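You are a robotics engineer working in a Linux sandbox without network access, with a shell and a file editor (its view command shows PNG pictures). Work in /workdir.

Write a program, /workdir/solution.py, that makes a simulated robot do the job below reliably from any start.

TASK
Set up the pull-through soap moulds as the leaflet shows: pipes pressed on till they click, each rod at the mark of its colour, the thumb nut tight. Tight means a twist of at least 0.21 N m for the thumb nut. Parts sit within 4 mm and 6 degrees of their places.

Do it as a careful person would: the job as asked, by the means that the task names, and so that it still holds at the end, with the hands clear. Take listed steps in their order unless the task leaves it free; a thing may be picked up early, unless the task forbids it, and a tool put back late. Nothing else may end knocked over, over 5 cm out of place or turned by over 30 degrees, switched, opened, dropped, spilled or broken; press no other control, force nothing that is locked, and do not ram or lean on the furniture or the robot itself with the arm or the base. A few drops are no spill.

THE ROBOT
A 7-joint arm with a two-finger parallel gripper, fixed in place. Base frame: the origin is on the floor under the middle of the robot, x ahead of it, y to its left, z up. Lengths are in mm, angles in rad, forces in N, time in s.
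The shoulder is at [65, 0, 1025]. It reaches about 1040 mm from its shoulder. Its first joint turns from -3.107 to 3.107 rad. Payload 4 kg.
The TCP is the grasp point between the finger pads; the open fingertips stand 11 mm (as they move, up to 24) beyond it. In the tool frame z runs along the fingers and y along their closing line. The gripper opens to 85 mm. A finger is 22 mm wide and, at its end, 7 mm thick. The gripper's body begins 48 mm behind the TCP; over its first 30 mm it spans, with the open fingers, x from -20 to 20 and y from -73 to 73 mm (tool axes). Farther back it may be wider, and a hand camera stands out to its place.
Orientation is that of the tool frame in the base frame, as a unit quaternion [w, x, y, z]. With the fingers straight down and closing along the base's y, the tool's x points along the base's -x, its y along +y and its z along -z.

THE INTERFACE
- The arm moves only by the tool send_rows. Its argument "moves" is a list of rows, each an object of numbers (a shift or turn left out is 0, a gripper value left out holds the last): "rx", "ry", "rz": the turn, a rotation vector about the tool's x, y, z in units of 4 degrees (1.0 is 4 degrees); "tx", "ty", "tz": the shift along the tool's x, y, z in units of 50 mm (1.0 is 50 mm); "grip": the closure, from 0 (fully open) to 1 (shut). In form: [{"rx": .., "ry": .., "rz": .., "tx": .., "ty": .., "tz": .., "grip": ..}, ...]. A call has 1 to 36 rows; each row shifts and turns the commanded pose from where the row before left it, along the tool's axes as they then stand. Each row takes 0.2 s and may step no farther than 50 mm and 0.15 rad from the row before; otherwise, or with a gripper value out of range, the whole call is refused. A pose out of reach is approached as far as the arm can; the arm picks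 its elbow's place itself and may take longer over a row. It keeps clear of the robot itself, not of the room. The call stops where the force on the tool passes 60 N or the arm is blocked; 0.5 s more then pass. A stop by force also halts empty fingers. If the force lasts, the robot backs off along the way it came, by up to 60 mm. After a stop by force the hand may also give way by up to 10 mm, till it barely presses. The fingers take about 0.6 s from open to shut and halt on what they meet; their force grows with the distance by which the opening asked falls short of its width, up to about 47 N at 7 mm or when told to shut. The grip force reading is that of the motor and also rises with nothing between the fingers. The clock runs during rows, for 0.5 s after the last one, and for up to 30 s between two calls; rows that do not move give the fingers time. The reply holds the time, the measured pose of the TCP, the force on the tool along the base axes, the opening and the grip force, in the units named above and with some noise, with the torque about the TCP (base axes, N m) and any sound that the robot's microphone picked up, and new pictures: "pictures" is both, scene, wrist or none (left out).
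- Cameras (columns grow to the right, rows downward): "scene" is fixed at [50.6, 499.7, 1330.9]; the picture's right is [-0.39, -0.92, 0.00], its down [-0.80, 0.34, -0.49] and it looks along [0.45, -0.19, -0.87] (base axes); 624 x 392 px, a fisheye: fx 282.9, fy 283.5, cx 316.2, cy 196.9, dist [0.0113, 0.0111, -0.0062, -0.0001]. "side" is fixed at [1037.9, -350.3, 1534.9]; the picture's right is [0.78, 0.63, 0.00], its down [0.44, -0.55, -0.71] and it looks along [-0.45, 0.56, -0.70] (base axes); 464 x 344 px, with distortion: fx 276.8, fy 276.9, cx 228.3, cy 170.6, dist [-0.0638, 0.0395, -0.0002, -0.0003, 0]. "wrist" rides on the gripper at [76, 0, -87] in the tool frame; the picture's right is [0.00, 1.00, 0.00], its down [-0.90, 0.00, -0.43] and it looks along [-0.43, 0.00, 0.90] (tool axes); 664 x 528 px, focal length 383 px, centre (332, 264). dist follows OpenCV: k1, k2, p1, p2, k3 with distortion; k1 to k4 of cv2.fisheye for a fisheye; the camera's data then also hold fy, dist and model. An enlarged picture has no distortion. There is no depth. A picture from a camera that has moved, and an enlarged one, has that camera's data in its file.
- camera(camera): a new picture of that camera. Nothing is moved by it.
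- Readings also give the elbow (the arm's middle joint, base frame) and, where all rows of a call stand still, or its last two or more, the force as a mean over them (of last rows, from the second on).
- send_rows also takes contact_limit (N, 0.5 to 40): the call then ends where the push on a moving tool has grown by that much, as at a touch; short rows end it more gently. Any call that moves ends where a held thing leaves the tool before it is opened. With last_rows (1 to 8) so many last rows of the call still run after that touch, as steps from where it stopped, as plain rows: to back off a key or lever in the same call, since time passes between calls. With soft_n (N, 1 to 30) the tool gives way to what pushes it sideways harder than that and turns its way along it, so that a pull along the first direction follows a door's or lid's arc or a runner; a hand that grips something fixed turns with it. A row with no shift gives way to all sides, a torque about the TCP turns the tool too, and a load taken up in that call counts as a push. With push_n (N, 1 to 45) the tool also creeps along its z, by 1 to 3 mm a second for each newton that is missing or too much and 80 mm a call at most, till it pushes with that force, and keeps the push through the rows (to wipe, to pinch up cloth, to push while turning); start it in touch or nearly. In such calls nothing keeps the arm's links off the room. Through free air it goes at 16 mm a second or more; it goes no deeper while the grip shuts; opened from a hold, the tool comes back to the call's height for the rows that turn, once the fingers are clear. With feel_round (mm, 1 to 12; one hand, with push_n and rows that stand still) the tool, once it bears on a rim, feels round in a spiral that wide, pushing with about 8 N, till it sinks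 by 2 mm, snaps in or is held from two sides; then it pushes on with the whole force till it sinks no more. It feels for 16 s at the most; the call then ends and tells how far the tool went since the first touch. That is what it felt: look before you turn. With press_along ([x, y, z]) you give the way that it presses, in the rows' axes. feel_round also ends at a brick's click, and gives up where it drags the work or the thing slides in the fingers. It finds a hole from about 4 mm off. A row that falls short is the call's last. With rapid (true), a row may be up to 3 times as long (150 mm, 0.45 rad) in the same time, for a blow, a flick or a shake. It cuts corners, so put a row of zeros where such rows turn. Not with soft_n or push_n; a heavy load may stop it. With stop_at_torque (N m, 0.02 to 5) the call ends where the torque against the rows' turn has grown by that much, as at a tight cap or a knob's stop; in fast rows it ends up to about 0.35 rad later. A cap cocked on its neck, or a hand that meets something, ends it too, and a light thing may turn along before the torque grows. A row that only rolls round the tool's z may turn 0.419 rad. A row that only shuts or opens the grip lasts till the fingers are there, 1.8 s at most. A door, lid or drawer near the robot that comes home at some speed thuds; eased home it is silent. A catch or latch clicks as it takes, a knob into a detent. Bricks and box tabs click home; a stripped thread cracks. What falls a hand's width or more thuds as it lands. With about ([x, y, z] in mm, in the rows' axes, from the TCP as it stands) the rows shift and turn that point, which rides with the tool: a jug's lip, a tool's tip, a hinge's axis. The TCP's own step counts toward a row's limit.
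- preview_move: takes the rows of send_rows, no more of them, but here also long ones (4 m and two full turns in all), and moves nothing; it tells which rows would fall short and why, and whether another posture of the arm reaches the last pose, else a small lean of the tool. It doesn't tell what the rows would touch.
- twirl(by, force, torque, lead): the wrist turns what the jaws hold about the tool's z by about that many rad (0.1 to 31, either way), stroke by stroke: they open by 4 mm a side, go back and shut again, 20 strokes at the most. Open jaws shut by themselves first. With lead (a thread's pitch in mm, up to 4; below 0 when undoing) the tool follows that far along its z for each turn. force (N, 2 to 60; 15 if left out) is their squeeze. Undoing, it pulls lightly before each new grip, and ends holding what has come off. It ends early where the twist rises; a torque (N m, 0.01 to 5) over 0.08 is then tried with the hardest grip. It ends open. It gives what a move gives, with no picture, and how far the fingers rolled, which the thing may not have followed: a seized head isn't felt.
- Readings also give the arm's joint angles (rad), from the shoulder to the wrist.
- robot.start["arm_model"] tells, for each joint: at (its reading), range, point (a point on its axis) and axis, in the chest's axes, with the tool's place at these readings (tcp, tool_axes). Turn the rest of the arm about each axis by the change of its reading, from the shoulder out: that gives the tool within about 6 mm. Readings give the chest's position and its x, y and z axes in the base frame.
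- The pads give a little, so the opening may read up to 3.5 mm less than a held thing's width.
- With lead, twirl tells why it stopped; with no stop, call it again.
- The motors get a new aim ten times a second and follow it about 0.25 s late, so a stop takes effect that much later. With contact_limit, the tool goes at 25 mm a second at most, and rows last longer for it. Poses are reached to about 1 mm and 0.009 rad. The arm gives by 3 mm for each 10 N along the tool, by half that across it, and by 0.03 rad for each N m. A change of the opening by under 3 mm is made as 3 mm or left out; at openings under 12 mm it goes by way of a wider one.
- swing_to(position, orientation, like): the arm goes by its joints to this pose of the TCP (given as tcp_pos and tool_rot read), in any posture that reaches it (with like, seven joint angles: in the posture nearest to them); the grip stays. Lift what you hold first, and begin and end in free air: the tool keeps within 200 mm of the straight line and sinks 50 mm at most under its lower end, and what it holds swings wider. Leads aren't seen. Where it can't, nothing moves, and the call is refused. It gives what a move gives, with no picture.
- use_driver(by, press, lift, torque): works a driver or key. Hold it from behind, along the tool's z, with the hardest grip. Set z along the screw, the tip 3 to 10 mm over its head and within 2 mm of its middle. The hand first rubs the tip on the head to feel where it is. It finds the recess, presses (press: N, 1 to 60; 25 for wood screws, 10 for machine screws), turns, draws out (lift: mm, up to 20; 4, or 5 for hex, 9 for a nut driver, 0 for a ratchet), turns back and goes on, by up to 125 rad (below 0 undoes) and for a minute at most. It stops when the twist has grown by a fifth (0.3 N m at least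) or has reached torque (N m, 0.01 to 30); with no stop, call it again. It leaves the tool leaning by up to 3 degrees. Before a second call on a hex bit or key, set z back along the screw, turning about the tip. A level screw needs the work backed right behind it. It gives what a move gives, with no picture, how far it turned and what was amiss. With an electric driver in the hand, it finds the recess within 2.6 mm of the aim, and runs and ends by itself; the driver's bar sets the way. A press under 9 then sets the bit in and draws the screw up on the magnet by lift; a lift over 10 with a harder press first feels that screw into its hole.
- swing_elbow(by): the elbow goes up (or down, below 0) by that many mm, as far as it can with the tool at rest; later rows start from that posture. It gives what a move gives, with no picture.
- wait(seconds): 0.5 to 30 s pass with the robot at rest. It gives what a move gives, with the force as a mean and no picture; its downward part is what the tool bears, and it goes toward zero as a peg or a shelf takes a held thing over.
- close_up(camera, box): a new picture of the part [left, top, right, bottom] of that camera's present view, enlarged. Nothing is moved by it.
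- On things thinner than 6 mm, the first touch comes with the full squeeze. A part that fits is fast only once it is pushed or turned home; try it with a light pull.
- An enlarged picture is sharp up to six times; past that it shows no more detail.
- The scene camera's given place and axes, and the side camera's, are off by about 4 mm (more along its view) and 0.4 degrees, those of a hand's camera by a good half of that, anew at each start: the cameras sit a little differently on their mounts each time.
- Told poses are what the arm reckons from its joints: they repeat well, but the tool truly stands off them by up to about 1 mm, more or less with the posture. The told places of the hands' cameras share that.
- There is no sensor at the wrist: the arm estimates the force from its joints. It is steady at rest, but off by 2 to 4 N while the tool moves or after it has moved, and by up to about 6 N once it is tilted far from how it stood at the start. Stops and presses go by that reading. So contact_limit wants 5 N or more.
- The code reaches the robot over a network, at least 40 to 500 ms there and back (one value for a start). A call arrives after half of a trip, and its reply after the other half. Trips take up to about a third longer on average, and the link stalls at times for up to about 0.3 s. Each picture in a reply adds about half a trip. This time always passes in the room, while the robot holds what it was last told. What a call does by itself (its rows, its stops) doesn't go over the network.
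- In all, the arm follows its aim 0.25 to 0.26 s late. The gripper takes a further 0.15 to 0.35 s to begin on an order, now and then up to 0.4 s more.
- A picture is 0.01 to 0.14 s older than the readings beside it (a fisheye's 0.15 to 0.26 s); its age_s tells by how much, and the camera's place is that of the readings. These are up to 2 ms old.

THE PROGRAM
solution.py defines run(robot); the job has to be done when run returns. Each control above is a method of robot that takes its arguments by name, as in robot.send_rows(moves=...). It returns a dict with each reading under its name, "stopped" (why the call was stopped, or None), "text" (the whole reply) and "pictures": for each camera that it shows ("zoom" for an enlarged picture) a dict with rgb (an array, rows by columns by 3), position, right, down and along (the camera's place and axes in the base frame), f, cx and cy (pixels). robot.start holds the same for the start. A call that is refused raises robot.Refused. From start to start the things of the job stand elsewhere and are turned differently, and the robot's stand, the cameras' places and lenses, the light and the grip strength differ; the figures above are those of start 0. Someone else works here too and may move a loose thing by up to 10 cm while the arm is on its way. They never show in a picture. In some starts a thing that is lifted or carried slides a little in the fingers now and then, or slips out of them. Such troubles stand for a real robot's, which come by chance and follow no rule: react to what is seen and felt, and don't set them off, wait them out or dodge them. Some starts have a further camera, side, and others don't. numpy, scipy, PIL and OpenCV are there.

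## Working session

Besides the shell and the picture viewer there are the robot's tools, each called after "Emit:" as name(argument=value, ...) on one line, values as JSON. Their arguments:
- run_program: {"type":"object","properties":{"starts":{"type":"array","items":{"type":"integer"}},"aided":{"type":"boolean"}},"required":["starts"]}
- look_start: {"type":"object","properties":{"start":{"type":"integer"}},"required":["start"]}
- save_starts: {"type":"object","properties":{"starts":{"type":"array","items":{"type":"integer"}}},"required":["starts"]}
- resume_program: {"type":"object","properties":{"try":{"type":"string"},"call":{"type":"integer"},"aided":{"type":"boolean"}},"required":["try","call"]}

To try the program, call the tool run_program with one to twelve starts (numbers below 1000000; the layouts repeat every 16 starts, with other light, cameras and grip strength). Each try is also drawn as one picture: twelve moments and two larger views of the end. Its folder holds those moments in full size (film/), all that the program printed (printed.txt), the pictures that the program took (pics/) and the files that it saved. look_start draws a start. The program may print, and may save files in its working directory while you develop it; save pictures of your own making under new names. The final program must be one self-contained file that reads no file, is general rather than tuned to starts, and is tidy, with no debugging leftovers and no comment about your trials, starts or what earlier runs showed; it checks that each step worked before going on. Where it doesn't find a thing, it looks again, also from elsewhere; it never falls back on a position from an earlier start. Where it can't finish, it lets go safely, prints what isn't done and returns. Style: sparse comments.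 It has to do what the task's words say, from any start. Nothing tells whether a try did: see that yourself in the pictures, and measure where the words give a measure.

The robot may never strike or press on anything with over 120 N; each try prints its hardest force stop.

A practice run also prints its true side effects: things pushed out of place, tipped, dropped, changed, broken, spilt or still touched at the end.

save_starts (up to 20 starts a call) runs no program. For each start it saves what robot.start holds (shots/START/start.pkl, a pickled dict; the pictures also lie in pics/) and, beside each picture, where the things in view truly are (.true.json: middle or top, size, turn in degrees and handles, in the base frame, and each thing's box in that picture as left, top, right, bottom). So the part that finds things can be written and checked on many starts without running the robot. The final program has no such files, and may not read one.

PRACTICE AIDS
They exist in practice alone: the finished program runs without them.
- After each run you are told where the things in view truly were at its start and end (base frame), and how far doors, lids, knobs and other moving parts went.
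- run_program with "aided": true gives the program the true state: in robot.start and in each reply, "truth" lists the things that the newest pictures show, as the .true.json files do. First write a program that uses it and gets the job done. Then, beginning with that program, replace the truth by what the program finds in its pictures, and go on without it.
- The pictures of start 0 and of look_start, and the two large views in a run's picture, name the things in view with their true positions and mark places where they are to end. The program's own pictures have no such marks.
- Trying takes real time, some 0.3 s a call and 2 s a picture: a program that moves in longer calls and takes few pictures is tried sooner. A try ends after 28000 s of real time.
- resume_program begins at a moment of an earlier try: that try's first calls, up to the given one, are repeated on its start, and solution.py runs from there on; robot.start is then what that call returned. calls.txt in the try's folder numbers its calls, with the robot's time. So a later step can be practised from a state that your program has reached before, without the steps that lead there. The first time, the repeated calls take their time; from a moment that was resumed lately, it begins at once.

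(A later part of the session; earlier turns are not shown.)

```bash
cd /workdir; cat src/c_vision.py
```

```text
# ---------------------------------------------------------------- how the parts look

def ring(radius, z, x=0.0, span=np.pi, least=10):
    """Points along an edge, each with the edge's direction."""
    count = int(np.clip(span * radius / 2, least, 60))
    angles = np.linspace(-span, span, 2 * count + 1)[1::2]
    return np.c_[radius * heading(angles) + (x, 0, z), heading(angles + np.pi / 2)]


def stroke(a, b, step=5.0):
    points = np.linspace(a, b, max(int(norm(np.subtract(b, a)) / step), 2) + 2)[1:-1]
    return np.c_[points, np.tile(unit(np.subtract(b, a)), (len(points), 1))]


def thrice(*edges):
    rows = np.vstack(edges)
    return np.vstack([apply(spin("z", a), rows.reshape(-1, 3)).reshape(rows.shape) for a in THIRDS])


def yoke_arm(z):
    path = [(8, 12, z), (84.5, 12, z), (92, 4.5, z), (92, -4.5, z), (84.5, -12, z), (8, -12, z)]
    return np.vstack([stroke(a, b) for a, b in zip(path, path[1:])])


MARK_SPAN = np.radians(36)
MARK_POINTS = 98 * heading(np.linspace(-0.5, 0.5, 5)) + UP * STAND_TOP
SHEET = [(-210, 148.5, 262), (-210, 0, 5), (210, 0, 5), (210, 148.5, 262)]
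EDGES = {kind: np.vstack(edges) for kind, edges in {
    "stand": [ring(106, STAND_TOP), ring(106, 0), ring(8, SHOULDER_Z), ring(3, STUD_TOP),
              thrice(ring(30.5, STAND_TOP, SOCKET_RING)[::2], ring(28.5, 22, SOCKET_RING)[::2],
                     ring(91, STAND_TOP, span=MARK_SPAN)[::2],
                     *(stroke(91 * heading(a) + UP * STAND_TOP, 105 * heading(a) + UP * STAND_TOP, 2.5)
                       for a in (-MARK_SPAN, MARK_SPAN)))],
    "bung": [ring(22, 30), ring(24.7, 27)[::2], ring(28, 18), ring(28, 1)],
    "pipe": [ring(r, z) for r in (24.7, 28) for z in (0, 120)] + [ring(28, 4), ring(28, 116)],
    "rod": [ring(24, 0), ring(24, 4), ring(6, 104), ring(3.5, 149)],
    "yoke": [ring(6, 12), thrice(yoke_arm(0), yoke_arm(12), ring(9, 12, SOCKET_RING))],
    "nut": [ring(15.6, 20, least=42), ring(15.6, 7, least=42), ring(4.4, 20, least=20), ring(4.4, 0), ring(9, 0)],
    "leaflet": [stroke(SHEET[k - 1], SHEET[k], 10) for k in range(4)],
}.items()}
TUBES = {"stand": [(8, 40, SHOULDER_Z), (4, SHOULDER_Z, 181)], "bung": [(28, 1, 18)],
         "pipe": [(27.6, 4, 116)], "rod": [(2.5, 10, 104), (6, 104, 145)], "nut": [(16, 7, 20)]}

# Red over green, green over blue and brightness, as logs against the bench's wood; then the spreads.
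HUES = [("wood", 0, 0, -0.1, 0.09, 0.12, 0.45), ("white", -0.2, -0.33, 0.3, 0.08, 0.1, 0.35),
        ("blue", -0.34, -0.43, -0.15, 0.08, 0.1, 0.35), ("dark", -0.21, -0.35, -0.85, 0.08, 0.1, 0.35),
        ("red", 0.75, -0.26, -0.5, 0.2, 0.12, 0.5), ("pink", 0.55, -0.64, -0.1, 0.18, 0.14, 0.5),
        ("green", -0.62, 0.45, -0.45, 0.2, 0.22, 0.5), ("brown", 0.14, -0.14, -0.85, 0.11, 0.12, 0.3),
        ("brown", 0.02, -0.25, -0.35, 0.06, 0.06, 0.25), ("purple", 0.03, -0.81, -0.2, 0.14, 0.16, 0.5)]
UNSEEN = len(HUES)


def paint(kind, colour):
    """Groups of points on a thing with the hues expected there; the first point is its anchor."""
    def axis(*zs):
        return np.outer(zs, UP)
    return {
        "stand": [(np.vstack([UP * STAND_TOP, ring(80, STAND_TOP)[::7, :3]]), ("white", "dark", "blue")),
                  *((apply(spin("z", a), MARK_POINTS), COLOURS) for a in THIRDS)],
        "bung": [(np.vstack([axis(24), ring(17, 24)[::4, :3]]), ("white",))],
        "pipe": [(axis(60, 15, 30, 45, 75, 90, 105), ("blue", "white"))],
        "rod": [(axis(125, 112, 138), (colour,)), (np.vstack([ring(r, 2)[::4, :3] for r in (9, 20.5)]), (colour,))],
        "yoke": [(thrice([(10, 0, 12), (30, 0, 12), (42, 0, 12), (78, 0, 12)]), ("dark",))],
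        "nut": [(np.vstack([axis(11), ring(11, 14)[::3, :3]]), ("red",))],
        "leaflet": [(np.array([(x, 3, 10) for x in (0, -200, 200)]), ("white",)),
                    (stroke((-200, -14, 0), (200, -14, 0), 50)[:, :3], ("wood",)),
                    (np.array([(x, 3 + y, 10 + 1.73 * y) for x in (-204, -100, 100, 204) for y in (0, 30)]), ("white",))],
    }[kind]


# The ways a thing comes to rest: tilt, height of its anchor over the bench, step and period of its turn.
RESTS = {
    "stand": [(0, STAND_TOP, 8, 120)],
    "bung": [(0, 28, 1, 1), (180, 10, 1, 1), (90, 30, 20, 360)],
    "pipe": [(0, 65, 1, 1), (90, 31, 9, 180)],
    "rod": [(0, 130, 1, 1), (97, 9, 4, 360), (86, 31, 4, 360)],
    "yoke": [(0, 30, 4, 120), (0, 16, 4, 120)],
    "nut": [(0, 16, 1, 1), (35, 14, 45, 360), (180, 12, 1, 1), (90, 18, 30, 360)],
    "leaflet": [(0, 10, 2, 360)],
}
SPANS = {kind: norm(points - Thing(kind, np.eye(4)).middle, axis=1).max() for kind, points in SKINS.items()}


def opaque(kind):
    """The stand's top layer is left out, for its sockets' sake."""
    return SOLIDS[kind][:3] if kind == "stand" else SOLIDS[kind]


def through_bore(points, eye):
    """Which points of a pipe's far inner rim show through its near end."""
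    near = np.clip(eye[2], 0, LENGTHS["pipe"])
    share = (near - points[:, 2:]) / (eye[2] - points[:, 2:] + 1e-9)
    crossing = points + share * (eye - points)
    return (norm(crossing[:, :2], axis=1) < 23.5) & (norm(points[:, :2], axis=1) < 25)


def outline(kind, frame, eye):
    """The points and directions of those edges that face the eye."""
    eye = apply(inv(frame), eye)
    edges = [EDGES[kind]]
    for radius, z0, z1 in TUBES.get(kind, []):
        if norm(eye[:2]) > radius + 25:
            for side in (-1, 1):
                foot = radius * heading(np.arctan2(eye[1], eye[0]) + side * np.arccos(radius / norm(eye[:2])))
                edges.append(stroke(foot + UP * z0, foot + UP * z1, 3.0))
    edges = np.vstack(edges)
    if kind != "leaflet":
        seen = ~shadowed(opaque(kind), edges[:, :3], eye)
        edges = edges[seen | through_bore(edges[:, :3], eye) if kind == "pipe" else seen]
    return apply(frame, edges[:, :3]), edges[:, 3:] @ frame[:3, :3].T


# ---------------------------------------------------------------- pictures

class Lens:
    """What the pictures of the hand camera share: its error of place, and the wood's colour."""

    def __init__(self):
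        self.error = np.eye(4)
        self.woods = []


def camera_of(picture):
    axes = np.c_[picture["right"], picture["down"], picture["along"]]
    return pose(Rotation.from_matrix(axes).as_matrix(), picture["position"])


class View:
    def __init__(self, picture, tool, opening, lens):
        self.told, self.tool, self.opening, self.lens = camera_of(picture), tool, opening, lens
        self.focal = picture["f"]
        self.centre = np.array([picture["cx"], picture["cy"]]) - 0.5
        self.rgb = cv2.GaussianBlur(picture["rgb"].astype(np.float32), (0, 0), 0.7 * (self.focal / 383) ** 0.4)
        self.size = np.array(self.rgb.shape[1::-1])
        dx, dy = (cv2.Sobel(self.rgb, -1, *order, scale=1 / 8) for order in ((1, 0), (0, 1)))
        xx, yy, xy = (dx * dx).sum(2), (dy * dy).sum(2), (dx * dy).sum(2)
        self.grain = np.sqrt(np.median(xx + yy)) + 0.1
        field = np.dstack([xx - yy, 2 * xy]) / (xx + yy + (3 * self.grain) ** 2)[..., None]
        self.edges = cv2.GaussianBlur(field, (0, 0), 1.6 * self.focal / 383)
        self.labels = self.sort_hues()
        for solid in hand_solids(opening)[:8]:
            self.cover(apply(tool, corners(solid[None])))

    def sort_hues(self):
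        log = np.log(cv2.GaussianBlur(self.rgb, (0, 0), 0.7) + 4)
        hue = np.dstack([log[..., 0] - log[..., 1], log[..., 1] - log[..., 2], log.mean(2)])
        woody = (abs(hue - (0.27, 0.5, 5.0)) < (0.17, 0.3, 1.0)).all(2)
        if woody.mean() > 0.1 or not self.lens.woods:
            self.lens.woods.append(np.median(hue[woody], 0) if woody.any() else np.array([0.25, 0.37, 4.8]))
        hue -= np.r_[np.median(self.lens.woods, 0)[:2], self.lens.woods[-1][2]].astype(np.float32)
        table = np.array([row[1:] for row in HUES], np.float32)
        return np.argmin([(((hue - row[:3]) / row[3:]) ** 2).sum(2) for row in table], 0).astype(np.uint8)

    @property
    def camera(self):
        return self.told @ self.lens.error

    def project(self, points):
        """Pixels, and the points in the camera's frame."""
        local = apply(inv(self.camera), points)
        return local[..., :2] / np.maximum(local[..., 2:], 1) * self.focal + self.centre, local

    def cover(self, points):
        pixels, local = self.project(points)
        if (local[:, 2] > 15).sum() > 2:
            cv2.fillConvexPoly(self.labels, cv2.convexHull(pixels[local[:, 2] > 15].astype(np.int32)), UNSEEN)

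    def cells(self, points):
        """Row, column and hue under each point."""
        pixels = np.rint(self.project(points)[0]).astype(int)
        inside = np.clip(pixels, 0, self.size - 1)
        row, column = inside[..., 1], inside[..., 0]
        return row, column, np.where((pixels == inside).all(-1), self.labels[row, column], UNSEEN)

    def normals(self, points, directions):
        along = unit(self.project(points + directions)[0] - self.project(points)[0])
        return along[:, ::-1] * (1, -1)

    def unhidden(self, points, thing, others):
        """Which points of the thing lie in the picture with nothing before them."""
        pixels, local = self.project(points)
        keep = ((pixels > 3) & (pixels < self.size - 4)).all(1) & (local[:, 2] > 15)
        screens = [(hand_solids(self.opening)[:9], self.tool)]
        for t in others:
            sheathes = (t.kind, thing.kind) == ("pipe", "rod") and norm((t.middle - thing.middle)[:2]) < 20
            if t is not thing and not sheathes:
                screens.append((opaque(t.kind), t.frame))
        for solids, frame in screens:
            into = inv(frame)
            keep[keep] = ~shadowed(solids, apply(into, points[keep]), apply(into, self.camera[:3, 3]))
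        return keep

    def in_line(self, thing, others):
        """Those of the others that may stand between the camera and the thing."""
        eye, end = self.camera[:3, 3], thing.middle
        way = np.linspace(eye, end, 12)
        return [t for t in others if norm(way - t.middle, axis=1).min() < SPANS[t.kind] + SPANS[thing.kind] + 10]

    def visible(self, thing, others):
        points, directions = outline(thing.kind, thing.frame, self.camera[:3, 3])
        keep = self.unhidden(points, thing, self.in_line(thing, others))
        return points[keep], directions[keep]

    def measure(self, points, directions, reach):
        """Per point: how far the nearest clear edge is off (mm), its strength, and the edge's normal."""
        pixels, local = self.project(points)
        normals, scale = self.normals(points, directions), self.focal / local[:, 2:]
        width = np.maximum(reach * scale, 1.5)
        steps = np.arange(-int(2 * width.max()) - 4, int(2 * width.max()) + 5) / 2
        grid = (pixels[:, None] + steps[:, None] * normals[:, None]).astype(np.float32)
        slide = normals[:, None, ::-1].astype(np.float32) * np.float32((1, -1))
        profile = sum(cv2.remap(self.rgb, grid + k * slide, None, cv2.INTER_CUBIC,
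                                borderMode=cv2.BORDER_REPLICATE) for k in (-1.2, 0, 1.2)) / 3
        slope = norm(profile[:, 2:] - profile[:, :-2], axis=2) / self.grain
        before, here, after = slope[:, :-2], slope[:, 1:-1], slope[:, 2:]
        steps = steps[2:-2]
        merit = np.sqrt(here) * np.exp(-(steps / width) ** 2)
        merit *= (here >= before) & (here > after) & (abs(steps) <= width)
        pick = np.arange(len(points)), merit.argmax(1)
        bend = np.minimum(before[pick] - 2 * here[pick] + after[pick], -1e-6)
        offset = steps[pick[1]] + np.clip((before[pick] - after[pick]) / bend / 4, -0.25, 0.25)
        strength = (merit[pick] > 0) * here[pick] ** 2 / (here[pick] ** 2 + 6)
        across = np.c_[normals, -(normals * local[:, :2]).sum(1) / local[:, 2]]
        return offset / scale[:, 0], strength, across, local


# ---------------------------------------------------------------- fitting and finding

FREE = (30, 30, 6, 8, 8, 30)
FLAT = (30, 30, 3, 0.02, 0.02, 30)
SLIDING = (30, 30, 0.02, 0.02, 0.02, 30)


def refine(thing, views, others=(), slack=FREE, about=None, reaches=(5, 4, 3, 2, 1.5, 1, 1), lens=None):
    """Fits the thing's edges to the pictures and scores the fit.

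    slack: how far it may shift (mm) and turn (degrees) in the frame `about`.
    With a lens, the camera's error of place is fitted too.
    """
    about = shift(*thing.middle) if about is None else about
    spread = np.r_[slack, [3, 3, 4, 0.3, 0.3, 0.3] if lens else []]
    spread = spread * np.resize([1, 1, 1, *np.radians([1, 1, 1])], len(spread))
    moved = np.zeros(len(spread))
    for reach in reaches:
        matrix, pull = np.diag(spread ** -2.0), -moved / spread ** 2
        support = count = 0
        for view in views:
            points, directions = view.visible(thing, others)
            if len(points) < 6:
                continue
            offset, strength, across, local = view.measure(points, directions, reach)
            normal = across @ (about[:3, :3].T @ view.camera[:3, :3]).T
            rows = np.c_[normal, np.cross(apply(inv(about), points), normal), -across, -np.cross(local, across)]
            rows = rows[:, :len(spread)]
            noise = np.hypot(0.3, 0.5 * local[:, 2] / view.focal)
            weight = strength / (1 + (offset / np.maximum(noise, reach / 3)) ** 2) / noise ** 2 / 4
            matrix += rows.T * weight @ rows
            pull += rows.T * weight @ offset
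            support += (strength / (1 + (offset / noise / 1.5) ** 4)).sum()
            count += len(points)
        step = np.linalg.solve(matrix, pull)
        moved += step
        thing.frame = about @ pose(turn_of(step[3:6]), step[:3]) @ inv(about) @ thing.frame
        if lens:
            lens.error = lens.error @ pose(turn_of(step[9:]), step[6:9])
    thing.score = support / (count + 10)
    return support, count


def fit(thing, views, others=(), slack=FREE, about=None):
    """Refines from several beginnings, since a rim's two edges are easily mixed up."""
    others = [t for t in others if t is not thing]
    support, count = refine(thing, views, others, slack, about)
    ways = [] if slack is SLIDING else [thing.frame[:3, 2], unit(views[-1].camera[:3, 3] - thing.middle)]
    if about is None and thing.score < 0.62:
        ways += [(1.5, 0, 0), (0, 1.5, 0)]
    for way in np.array(ways):
        for trial in [thing.at(shift(*(jog * way)) @ thing.frame) for jog in (-4, 4)]:
            result = refine(trial, views, others, slack, about, (2, 1.5, 1, 1) if norm(way) < 1.1 else (4, 3, 2, 1, 1))
            if result[0] > 1.03 * support:
                (support, count), thing.frame, thing.score = result, trial.frame, trial.score
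    return count


def hue_share(views, points, hues):
    """The share of the sightings of the points (last axis but one) that show these hues."""
    wanted = np.array([row[0] in hues for row in HUES] + [False])
    hits = seen = 0
    for view in views:
        labels = view.cells(points)[2]
        hits, seen = hits + wanted[labels].sum(-1), seen + (labels != UNSEEN).sum(-1)
    return hits / (seen + 0.01)


def hue_match(thing, views, others):
    """How well the colours agree, as far as they show; a pipe seen end on shows none."""
    views = [v for v in views
             if thing.kind != "pipe" or abs(unit(thing.middle - v.camera[:3, 3]) @ thing.frame[:3, 2]) < 0.88]
    shares = []
    for points, hues in paint(thing.kind, thing.colour):
        points = apply(thing.frame, points)
        labels = [label for v in views for label in v.cells(points[v.unhidden(points, thing, v.in_line(thing, others))])[2]
                  if label != UNSEEN]
        if labels:
            shares.append(np.mean([HUES[label][0] in hues for label in labels]))
    return np.mean(shares) if shares else 0.85


def edge_match(kind, frame, shifts, views):
    total = count = 0
    for view in views:
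        if (view.cells(frame[:3, 3] + shifts[0] + UP * np.array([[0], [60]]))[2] == UNSEEN).all():
            continue
        points, directions = (a[::3] for a in outline(kind, frame, view.camera[:3, 3] - shifts[0]))
        x, y = view.normals(points + shifts[0], directions).T
        row, column, labels = view.cells(points + shifts[:, None])
        fits = (view.edges[row, column] * np.c_[x * x - y * y, 2 * x * y]).sum(-1)
        total, count = total + (fits * (labels != UNSEEN)).sum(1), count + (labels != UNSEEN).sum(1)
    return total / (count + 15) + np.zeros(len(shifts))


def search(kind, colour, views, spots, others, wanted=1):
    """The best matches for such a thing, at rest over some of the spots."""
    groups = paint(kind, colour)
    (anchor, *_), hues = groups[0]
    guesses = []
    for lean, height, step, period in RESTS[kind]:
        places = spots + UP * height
        places = places[hue_share(views, places[:, None], hues) > 0.4]
        rest = []
        for turn in np.radians(np.arange(0, period, step)):
            frame = spin("z", turn) @ spin("x", np.radians(lean)) @ shift(*-anchor)
            left, match = places, np.ones(len(places))
            for points, hues_there in groups:
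                match = match * hue_share(views, apply(frame, points) + left[:, None], hues_there) ** (1 / len(groups))
                good = match > (0.4 if kind == "pipe" else 0.6)
                left, match = left[good], match[good]
            tiles = np.floor(left[:, :2] / 64) @ (1, 1000)
            for tile in np.unique(tiles):
                here = left[tiles == tile]
                scores = edge_match(kind, frame, here, views) * match[tiles == tile]
                rest.append((scores.max(), shift(*here[scores.argmax()]) @ frame))
        guesses += sorted(rest, key=lambda g: -g[0])[:4 * wanted + 2]
    slack = FLAT if kind in ("stand", "leaflet") else FREE
    evidence = {}
    for _, frame in guesses:
        thing = Thing(kind, frame, colour)
        count = refine(thing, views, others, slack)[1]
        if thing.score > 0.3:
            count = fit(thing, views, others, slack)
        thing.score *= hue_match(thing, views, others)
        evidence[thing] = (thing.score - 0.3) * count
    chosen = []
    for thing in sorted(evidence, key=evidence.get, reverse=True):
        if len(chosen) < wanted and not any(overlap(thing, t) for t in [*others, *chosen]):
            chosen.append(thing)
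    return chosen


def overlap(a, b):
    core = a.middle + 0.7 * (a.cloud() - a.middle)
    return distance(opaque(b.kind), apply(inv(b.frame), core)) < -1.5


def bench_spots(views, level):
    """A grid over the outline of the wood that the pictures show."""
    grid = np.mgrid[-400:1150:4, -1100:1100:4].transpose(1, 2, 0)
    spots = np.dstack([grid, np.full(grid.shape[:2], level)])
    wood = hue_share(views, spots[:, :, None], ("wood",)) > 0.3
    wood = cv2.morphologyEx(wood.astype(np.uint8), cv2.MORPH_OPEN, np.ones((7, 7)))
    if not wood.any():
        raise Trouble("the bench is not in sight")
    cv2.fillConvexPoly(wood, cv2.convexHull(cv2.findNonZero(wood)), 1)
    return spots[wood > 0]
```

```bash
cd /workdir; cat src/d_eyes.py
```

```text
# ---------------------------------------------------------------- looking

DOUBTFUL, SURE, CERTAIN = 0.3, 0.47, 0.58
SWEEPS = ((500, 26, 20), (560, 40, 30), (380, 15, 10))


def marks_match(frame, marks, views):
    return sum(hue_share(views, apply(frame @ spin("z", a), MARK_POINTS), (c,)) for a, c in zip(THIRDS, marks))


class Eyes:
    """Takes pictures with the hand camera and keeps the room up to date."""

    def __init__(self, arm):
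        self.arm, self.room, self.lens = arm, arm.room, Lens()
        picture = arm.robot.camera(camera="wrist")["pictures"]["wrist"]
        self.mount = inv(arm.tool) @ camera_of(picture)
        self.focal, self.size = picture["f"], np.array(picture["rgb"].shape[1::-1])
        self.marks = None

    def look(self, points=None):
        """A picture, enlarged round the points if there are any."""
        arm, size = self.arm, self.size
        if points is None:
            picture = arm.robot.camera(camera="wrist")["pictures"]["wrist"]
        else:
            local = apply(inv(arm.tool @ self.mount @ self.lens.error), points)
            pixels = local[:, :2] / np.maximum(local[:, 2:], 1) * self.focal + size / 2
            low, high = np.clip(pixels.min(0) - 25, 0, size), np.clip(pixels.max(0) + 25, 0, size)
            half = size * max(((high - low) / size).max(), 0.3) / 2
            middle = np.clip((low + high) / 2, half, size - half)
            frame = np.r_[middle - half, middle + half].round().astype(int).tolist()
            picture = arm.robot.close_up(camera="wrist", box=frame)["pictures"]["zoom"]
        view = View(picture, arm.tool, arm.opening, self.lens)
        for thing in (self.room.leaflet, arm.held):
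            if thing and not thing.lost:
                view.cover(thing.cloud())
        return view

    def face(self, point, away, lean, roll=0):
        """Aims the camera at the point, past what the hand holds, as nearly as the arm can; tells whether it could."""
        arm = self.arm
        sight = self.mount @ spin("y", 0.42 if arm.held else 0)
        options = itertools.product((0, -30, 30, -60, 60), (0, 12, -12, 24), (0, -35, 35), (0, 15, -15, 30))
        for turn, more, rolled, nearer in sorted(options, key=lambda o: norm(np.divide(o, (30, 12, 35, 13)))):
            tool = hand_pose(point, bearing(point) + np.radians(turn), lean + more, roll + rolled)
            tool = shift(*(point - apply(tool @ sight, UP * away * (1 - nearer / 100)))) @ tool
            if posture(tool) is not None and arm.passable([tool], self.room.obstacles([arm.held]), 25):
                try:
                    arm.hover(tool)
                    arm.go(tool)
                    return True
                except NoWay:
                    continue
        return False

    def look_round(self, point, away):
        """Slanting views of the point from three sides."""
        return [self.look() for lean, roll in ((0, 0), (30, 80), (30, -80)) if self.face(point, away, lean, roll)]

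    def sweep(self, radius, lean, first):
        """Pictures along an arc, to both sides as far as the bench goes."""
        foot = np.r_[SHOULDER[:2], self.room.level]
        views = []
        for start, step in ((first, 20), (first - 20, -20)):
            for azimuth in range(start, 111 if step > 0 else -91, step):
                if not self.face(foot + radius * heading(np.radians(azimuth)), 490, lean):
                    continue
                views.append(self.look())
                ahead = np.outer(np.arange(250, 900, 20), heading(np.radians(azimuth + step))).reshape(-1, 3)
                if azimuth * step > 0 and hue_share(views, foot + ahead, ("wood",)) < 0.05:
                    break
        return views

    def place(self, thing, frame, views):
        """Notes where a thing is; what is fitted to the stand goes with the stand."""
        if thing is self.room.stand and self.marks:
            turns = [frame @ spin("z", a) for a in THIRDS]
            frame = max(turns, key=lambda f: marks_match(f, self.marks, views)) if thing.lost else frame
            frame = shift(z=self.room.level - frame[2, 3]) @ frame
            for part in self.room.parts:
                if part.fitted:
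                    part.frame = frame @ inv(thing.frame) @ part.frame
        thing.frame, thing.lost = frame, False

    def find(self, like, views, spots):
        """Searches the views for the lost things of that sort; those in doubt get a closer look."""
        room = self.room
        lost = [t for t in (room.stand, room.leaflet, *room.parts) if t.lost and t.name == like.name]
        if not room.stand.lost:
            spots = spots + np.outer(norm((spots - room.stand.middle)[:, :2], axis=1) < 95, 20 * UP)
        for _ in range(2):
            seen = len(views)
            for match in search(like.kind, like.colour, views, spots, room.things, len(lost)) if lost else ():
                if DOUBTFUL < match.score < CERTAIN and like.kind in WIDTHS:
                    closer = self.look_round(match.middle, 360)
                    views += closer
                    fit(match, closer or views, room.things)
                    match.score *= hue_match(match, closer or views, room.things)
                if match.score > SURE:
                    self.place(lost.pop(0), match.frame, views)
            if len(views) == seen:
                break

    def survey(self):
        room = self.room
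        views = []
        for sweep in SWEEPS:
            views += self.sweep(*sweep)
            room.spots = bench_spots(views, room.level)
            self.find(room.leaflet, views, room.spots[::3])
            if not room.leaflet.lost:
                for view in views:
                    view.cover(room.leaflet.cloud())
            self.find(room.stand, views, room.spots)
            if room.stand.lost:
                continue
            if not self.marks:
                self.map_bench(views)
                room.unknown = room.unknown if room.leaflet.lost else 170.0
                self.calibrate(views)
            self.map_bench(views)
            for part in {t.name: t for t in room.parts}.values():
                self.find(part, views, room.spots)
            if not any(t.lost for t in (room.leaflet, *room.parts)):
                break
        if room.stand.lost:
            raise GivenUp("the stand is not in sight")
        room.unknown = 0.0

    def map_bench(self, views):
        """Bare wood, flat things, and a wall at either end of the bench."""
        room = self.room
        room.spots[:, 2] = room.level
        spots = room.spots[(room.spots[:, :2] % 8 == 0).all(1)]
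        room.bare = spots[hue_share(views, spots[:, None], ("wood",)) > 0.5]
        room.flats = np.array([box(x - 7, x + 7, y - 7, y + 7, z - 20, z + height)
                               for height, hue in ((BOARD, "blue"), (22, "purple"))
                               for x, y, z in spots[hue_share(views, spots[:, None], (hue,)) > 0.6]]).reshape(-1, 8)
        ends = cv2.boxPoints(cv2.minAreaRect(spots[:, :2].astype(np.float32)))
        sides = sorted(zip(ends, np.roll(ends, 1, 0)), key=lambda side: norm(side[0] - side[1]))[:2]
        room.walls = np.array([(*p, room.level + z) for a, b in sides
                               for p in np.linspace(a, b, 26) for z in range(10, 520, 30)])

    def calibrate(self, views):
        """Fits the camera's true place on the hand to the stand seen from all round, and reads its marks."""
        stand = self.room.stand
        views = views[:]
        for lean, roll in ((0, -110), (25, -90), (25, 0), (40, 0), (25, 90), (0, 110)):
            if self.face(stand.middle + UP * 20, 370, lean, roll):
                views.append(self.look(stand.cloud()))
        results = []
        for depth in (0, -5, 5):
            self.lens.error = shift(z=depth)
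            trial = stand.at(shift(z=-depth) @ stand.frame)
            support, _ = refine(trial, views, slack=FLAT, reaches=(6, 5, 4, 3, 2, 1.5, 1, 1), lens=self.lens)
            results.append((support, trial.frame, self.lens.error))
        _, stand.frame, self.lens.error = max(results, key=lambda r: r[0])
        self.room.level = stand.frame[2, 3]
        self.marks = max(itertools.permutations(COLOURS), key=lambda marks: marks_match(stand.frame, marks, views))

    def recognise(self, thing, frame, views):
        """The thing as the views show it near that frame, if they do."""
        others = self.room.others(thing)
        trial = thing.at(frame)
        count = fit(trial, views, others, SLIDING if thing.kind == "stand" else FREE)
        if thing.kind != "stand" and tilt(frame) < 4:
            upright = thing.at(levelled(frame))
            upright_count = fit(upright, views, others, FLAT)
            if upright.score > 0.93 * trial.score:
                trial, count = upright, upright_count
        if count > 25 and trial.score > SURE and hue_match(trial, views, others) > 0.4:
            return trial

    def confirm(self, thing):
        """Measures afresh where the thing is; one that is not there counts as lost."""
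        views = [self.look()]
        seen = self.recognise(thing, thing.frame, views)
        if not seen:
            thing.lost = True
            raise Trouble(f"the {thing.name} is not where it was")
        self.place(thing, seen.frame, views)

    def has_left(self, thing, view):
        """Whether the view plainly shows the thing's place without it."""
        others, eye = self.room.others(thing), view.camera[:3, 3]
        in_view = len(view.visible(thing, others)[0]) / len(outline(thing.kind, thing.frame, eye)[0])
        if in_view < (0.3 if thing.kind == "stand" else 0.6) or norm(thing.middle - eye) > 520:
            return False
        trial = thing.at(thing.frame)
        refine(trial, [view], others, FLAT)
        return trial.score * (0.5 + hue_match(trial, [view], others)) < 0.5

    def review(self, things):
        """Marks those of the things as lost that the camera sees to have been moved."""
        view = self.look()
        moved = [t for t in things if self.has_left(t, view)]
        for thing in moved[:1] if self.room.stand in moved else moved:
            thing.lost = True
        if moved:
            raise Trouble(f"the {moved[0].name} is not where it was")

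    def seek(self, thing, guesses, thorough):
        """Looks for a lost thing, first about its last place and then all over the bench."""
        room = self.room
        last = np.r_[thing.middle[:2], room.level]
        room.unknown = max(LENGTHS[t.kind] for t in (room.stand, *room.parts) if t.lost) + 20
        try:
            views = self.look_round(last + UP * (90 if guesses else 30), 440) if thing.frame[2, 3] else []
            if views:
                for guess in (thing.frame, *guesses):
                    seen = self.recognise(thing, guess, views)
                    if seen and seen.score > CERTAIN and not any(
                            t.kind == thing.kind and overlap(seen, t) for t in room.things):
                        return self.place(thing, seen.frame, views)
                self.find(thing, views, room.spots[norm(room.spots - last, axis=1) < 250])
            for sweep in SWEEPS if thorough else SWEEPS[:1]:
                if thing.lost:
                    views += self.sweep(*sweep)
                    self.find(thing, views, room.spots)
        finally:
            room.unknown = 0.0

    def in_fingers(self):
        """Measures how the held thing sits in the hand; tells whether it could be made out."""
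        arm, thing = self.arm, self.arm.held
        view = self.look(thing.cloud())
        pads = shift(z=fingertip(arm.opening) - 8)
        slack, others = (6, 0.5, 6, 1, 10, 1), self.room.others(thing)

        def tried(in_hand, thorough):
            trial = thing.at(arm.tool @ in_hand)
            if thorough:
                fit(trial, [view], others, slack, arm.tool @ pads)
            else:
                refine(trial, [view], others, slack, arm.tool @ pads, (4, 2))
            return trial

        best = tried(arm.in_hand, True)
        for xs, zs, angles, enough in (([0], [0], (-12, -6, 6, 12), 0.8),
                                       ((-5, 0, 5), (-4, 3, 10), range(-30, 31, 6), 0.6)):
            if best.score < enough:
                slid = [tried(pads @ shift(x, 0, z) @ spin("y", np.radians(a)) @ inv(pads) @ arm.in_hand, False)
                        for x in xs for z in zs for a in angles]
                slid = sorted(slid, key=lambda t: -t.score)[:len(xs) + 1]
                rival = max((tried(inv(arm.tool) @ t.frame, True) for t in slid), key=lambda t: t.score)
                best = rival if rival.score > 1.03 * best.score else best
        thing.score = best.score
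        if best.score > SURE:
            arm.in_hand, thing.frame = inv(arm.tool) @ best.frame, best.frame
        return best.score > SURE
```

```bash
cd /workdir; cat src/e_plan.py
```

```text
# ---------------------------------------------------------------- choosing grips

PLAY = 13.0
BACK_OFF = 80.0

# Holds, the best first: pitch of the fingers against the axis, height on the axis, depth of the tips past that.
HOLDS = {
    "bung": [(p, 14.5, 4) for p in (0, 12, 24)] + [(p, 10, d) for p in (45, 60, 90, 135, 120) for d in (6, 0)],
    "pipe": [(p, 104, 12) for p in (0, 8, 16)] + [(p, 94, 12) for p in (45, 35, 55, 70, 90, 110, 125)]
            + [(p, z, d) for d in (12, 7, 4) for p in (90, 75, 105) for z in (60, 88, 108)],
    "rod": [(p, 128, 14) for p in (0, 10, 20, 30)] + [(p, 118, d) for p in (52, 45, 62) for d in (10, 5, 2)]
           + [(p, z, d) for p in (52, 62, 75, 97, 115, 130) for z, d in ((80, 3), (50, 6), (35, 4))],
    "yoke": [(p, 6, 4) for p in (0, 8, 20, 35)],
    "nut": [(p, 14, d) for p in (0, 15, 30, 45, 90, 135) for d in (6, 3, 0)],
}
FITTING_PITCH = {"bung": 7, "pipe": 10, "rod": 35, "yoke": 10, "nut": 7}
RAISING_PITCH = 66

# Where a part ends on the stand: off the middle, up, and how far above that it first meets something.
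SEATS = {"bung": (SOCKET_RING, SOCKET_FLOOR, 6), "pipe": (SOCKET_RING, 36, 12), "rod": (SOCKET_RING, 48, 108),
         "yoke": (0, 156, 41), "nut": (0, 168, 15)}


def holds(kind):
    """Poses of a part in the hand, each with its mirror image, the camera on the other side."""
    for pitch, height, depth in HOLDS[kind]:
        hand = (shift(22 * (kind == "yoke"), 0, height) @ spin("y", np.radians(pitch)) @ spin("x", np.pi)
                @ shift(z=depth - fingertip(width_at(kind, height))))
        yield [inv(hand @ spin("z", a)) for a in (np.pi, 0)]


def width_at(kind, height):
    return STEM if kind == "rod" and height < 100 else WIDTHS[kind]


def width_in(kind, in_hand):
    return width_at(kind, apply(inv(in_hand), UP * 18)[2])


def pitch_of(in_hand):
    return 180 - tilt(in_hand)


def likenesses(kind, frame):
    """Frames in which the part looks the same."""
    if kind == "yoke":
        return [frame @ spin("z", a) for a in THIRDS]
    return [squared(frame) @ spin("z", a) for a in np.radians(np.arange(0, 360, 10))]


def nearest_like(kind, goal, frame):
    if kind == "yoke":
        return min(likenesses(kind, goal), key=lambda f: norm(f[:3, :3] - frame[:3, :3]))
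    return goal @ pose(levelled(inv(goal) @ frame)[:3, :3])


def strain(q):
    return ((q / JOINT_ROOM) ** 6).sum() + 0.1 * q[6] ** 2 + 0.3 * q[2] ** 2 + 0.2 * q[4] ** 2 + np.exp(-4 * q[3])


class Planner:
    def __init__(self, room):
        self.room = room

    def stance(self, thing, frames, in_hand, rise=30.0, near=None):
        """The best pose of the tool, and its cost, with the thing in the hand and in one of the frames."""
        room, width = self.room, width_in(thing.kind, in_hand)
        cloud = room.obstacles(but=[thing])
        options = []
        for frame in frames:
            tool = frame @ inv(in_hand)
            q = posture(tool) if tool[2, 2] < -0.4 and abs(tool[2, 1]) < 0.7 else None
            if q is not None:
                cost = strain(q) + 6 * abs(tool[2, 1]) * (abs(frame[2, 2]) < 0.9)
                options.append((cost + (0 if near is None else 8 * norm((tool - near)[:3, :3])), tool))
        best = None
        for cost, tool in sorted(options, key=lambda o: o[0]):
            if best and best[0] < cost:
                break
            path = [shift(z=z) @ tool for z in np.linspace(10, rise, 4)]
            path += [tool @ shift(z=-z) for z in (30, 55, BACK_OFF)]
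            if any(posture(path[k]) is None for k in (3, -1)):
                continue
            if min(room.tip_room(tool, w, thing) for w in (width, width + PLAY)) < (1.2 if near is None else -1):
                continue
            gap = min(room.clearance(t, width + PLAY, cloud) for t in path)
            if gap > (3.5 if near is None else 1.5) and room.clearance(tool, width + PLAY, cloud) > (1.5 if near is None else 0):
                best = min(best or (np.inf,), (cost + 3 * max(1 - gap / 14, 0), tool), key=lambda o: o[0])
        return best

    def at_seat(self, thing, seat, in_hand):
        if seat is not None and pitch_of(in_hand) < FITTING_PITCH[thing.kind] + 3:
            return self.stance(thing, likenesses(thing.kind, seat), in_hand, SEATS[thing.kind][2] + 25)

    def rests(self, thing, lying):
        """Frames for setting the thing down on free wood, upright or with its top towards the robot."""
        kind = thing.kind
        size = LENGTHS[kind] / 2 if lying else norm(SKINS[kind][:, :2], axis=1).max()
        for place in self.room.free_places(size + 14, thing):
            for turn in np.radians([180, 135, 225, 90, 270] if lying else [0]):
                lean = np.radians(lying * (97 if kind == "rod" else 90))
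                frame = spin("z", bearing(place) + turn) @ spin("y", lean) @ shift(z=-LENGTHS[kind] / 2)
                yield shift(*place - UP * apply(frame, SKINS[kind])[:, 2].min()) @ frame

    def at_rest(self, thing, in_hand, lying):
        """The frame to set the thing down in, and the tool's pose for it."""
        if not lying and pitch_of(in_hand) > RAISING_PITCH:
            return None
        for frame in self.rests(thing, lying):
            stance = self.stance(thing, likenesses(thing.kind, frame), in_hand)
            if stance and any(self.stance(thing, frames_of(thing.kind, frame), h)
                              for pair in holds(thing.kind) for h in pair
                              if pitch_of(h) < (RAISING_PITCH if lying else FITTING_PITCH[thing.kind])):
                return frame, stance[1]

    def grasps(self, thing, seat):
        """Holds that let the thing be fitted, then those that let it be stood up, or laid down handier."""
        frames = frames_of(thing.kind, thing.frame)
        pairs = list(holds(thing.kind))

        @functools.cache
        def takes(k):
            stances = [(self.stance(thing, frames, in_hand), in_hand) for in_hand in pairs[k]]
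            return sorted(((*stance, in_hand) for stance, in_hand in stances if stance), key=lambda s: s[0])

        for limit, ends_well in ((FITTING_PITCH[thing.kind], lambda h: self.at_seat(thing, seat, h)),
                                 (RAISING_PITCH, lambda h: self.at_rest(thing, h, False)),
                                 (180, lambda h: self.at_rest(thing, h, True))):
            for k in range(len(pairs)):
                if pitch_of(pairs[k][0]) < limit:
                    for _, tool, in_hand in takes(k):
                        if ends_well(in_hand):
                            yield tool, in_hand

    def grasp(self, thing, seat):
        """The best grasp, or a later one once that has failed repeatedly."""
        grasps = list(itertools.islice(self.grasps(thing, seat), thing.failures // 2 + 1))
        return grasps[thing.failures // 2 % len(grasps)] if grasps else None

    def blocker(self, thing, seat, loose):
        """A neighbour that leaves no room to take the thing, and can be taken itself."""
        for other in sorted(loose, key=lambda t: norm(t.middle - thing.middle))[:4]:
            if other is not thing and self.grasp(other, None):
                other.lost = True
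                freed = self.grasp(thing, seat)
                other.lost = False
                if freed:
                    return other


def frames_of(kind, frame):
    """A pipe may be taken either way up."""
    ends = [frame, frame @ shift(z=LENGTHS[kind]) @ spin("x", np.pi)] if kind == "pipe" else [frame]
    return [f for end in ends for f in likenesses(kind, end)]
```

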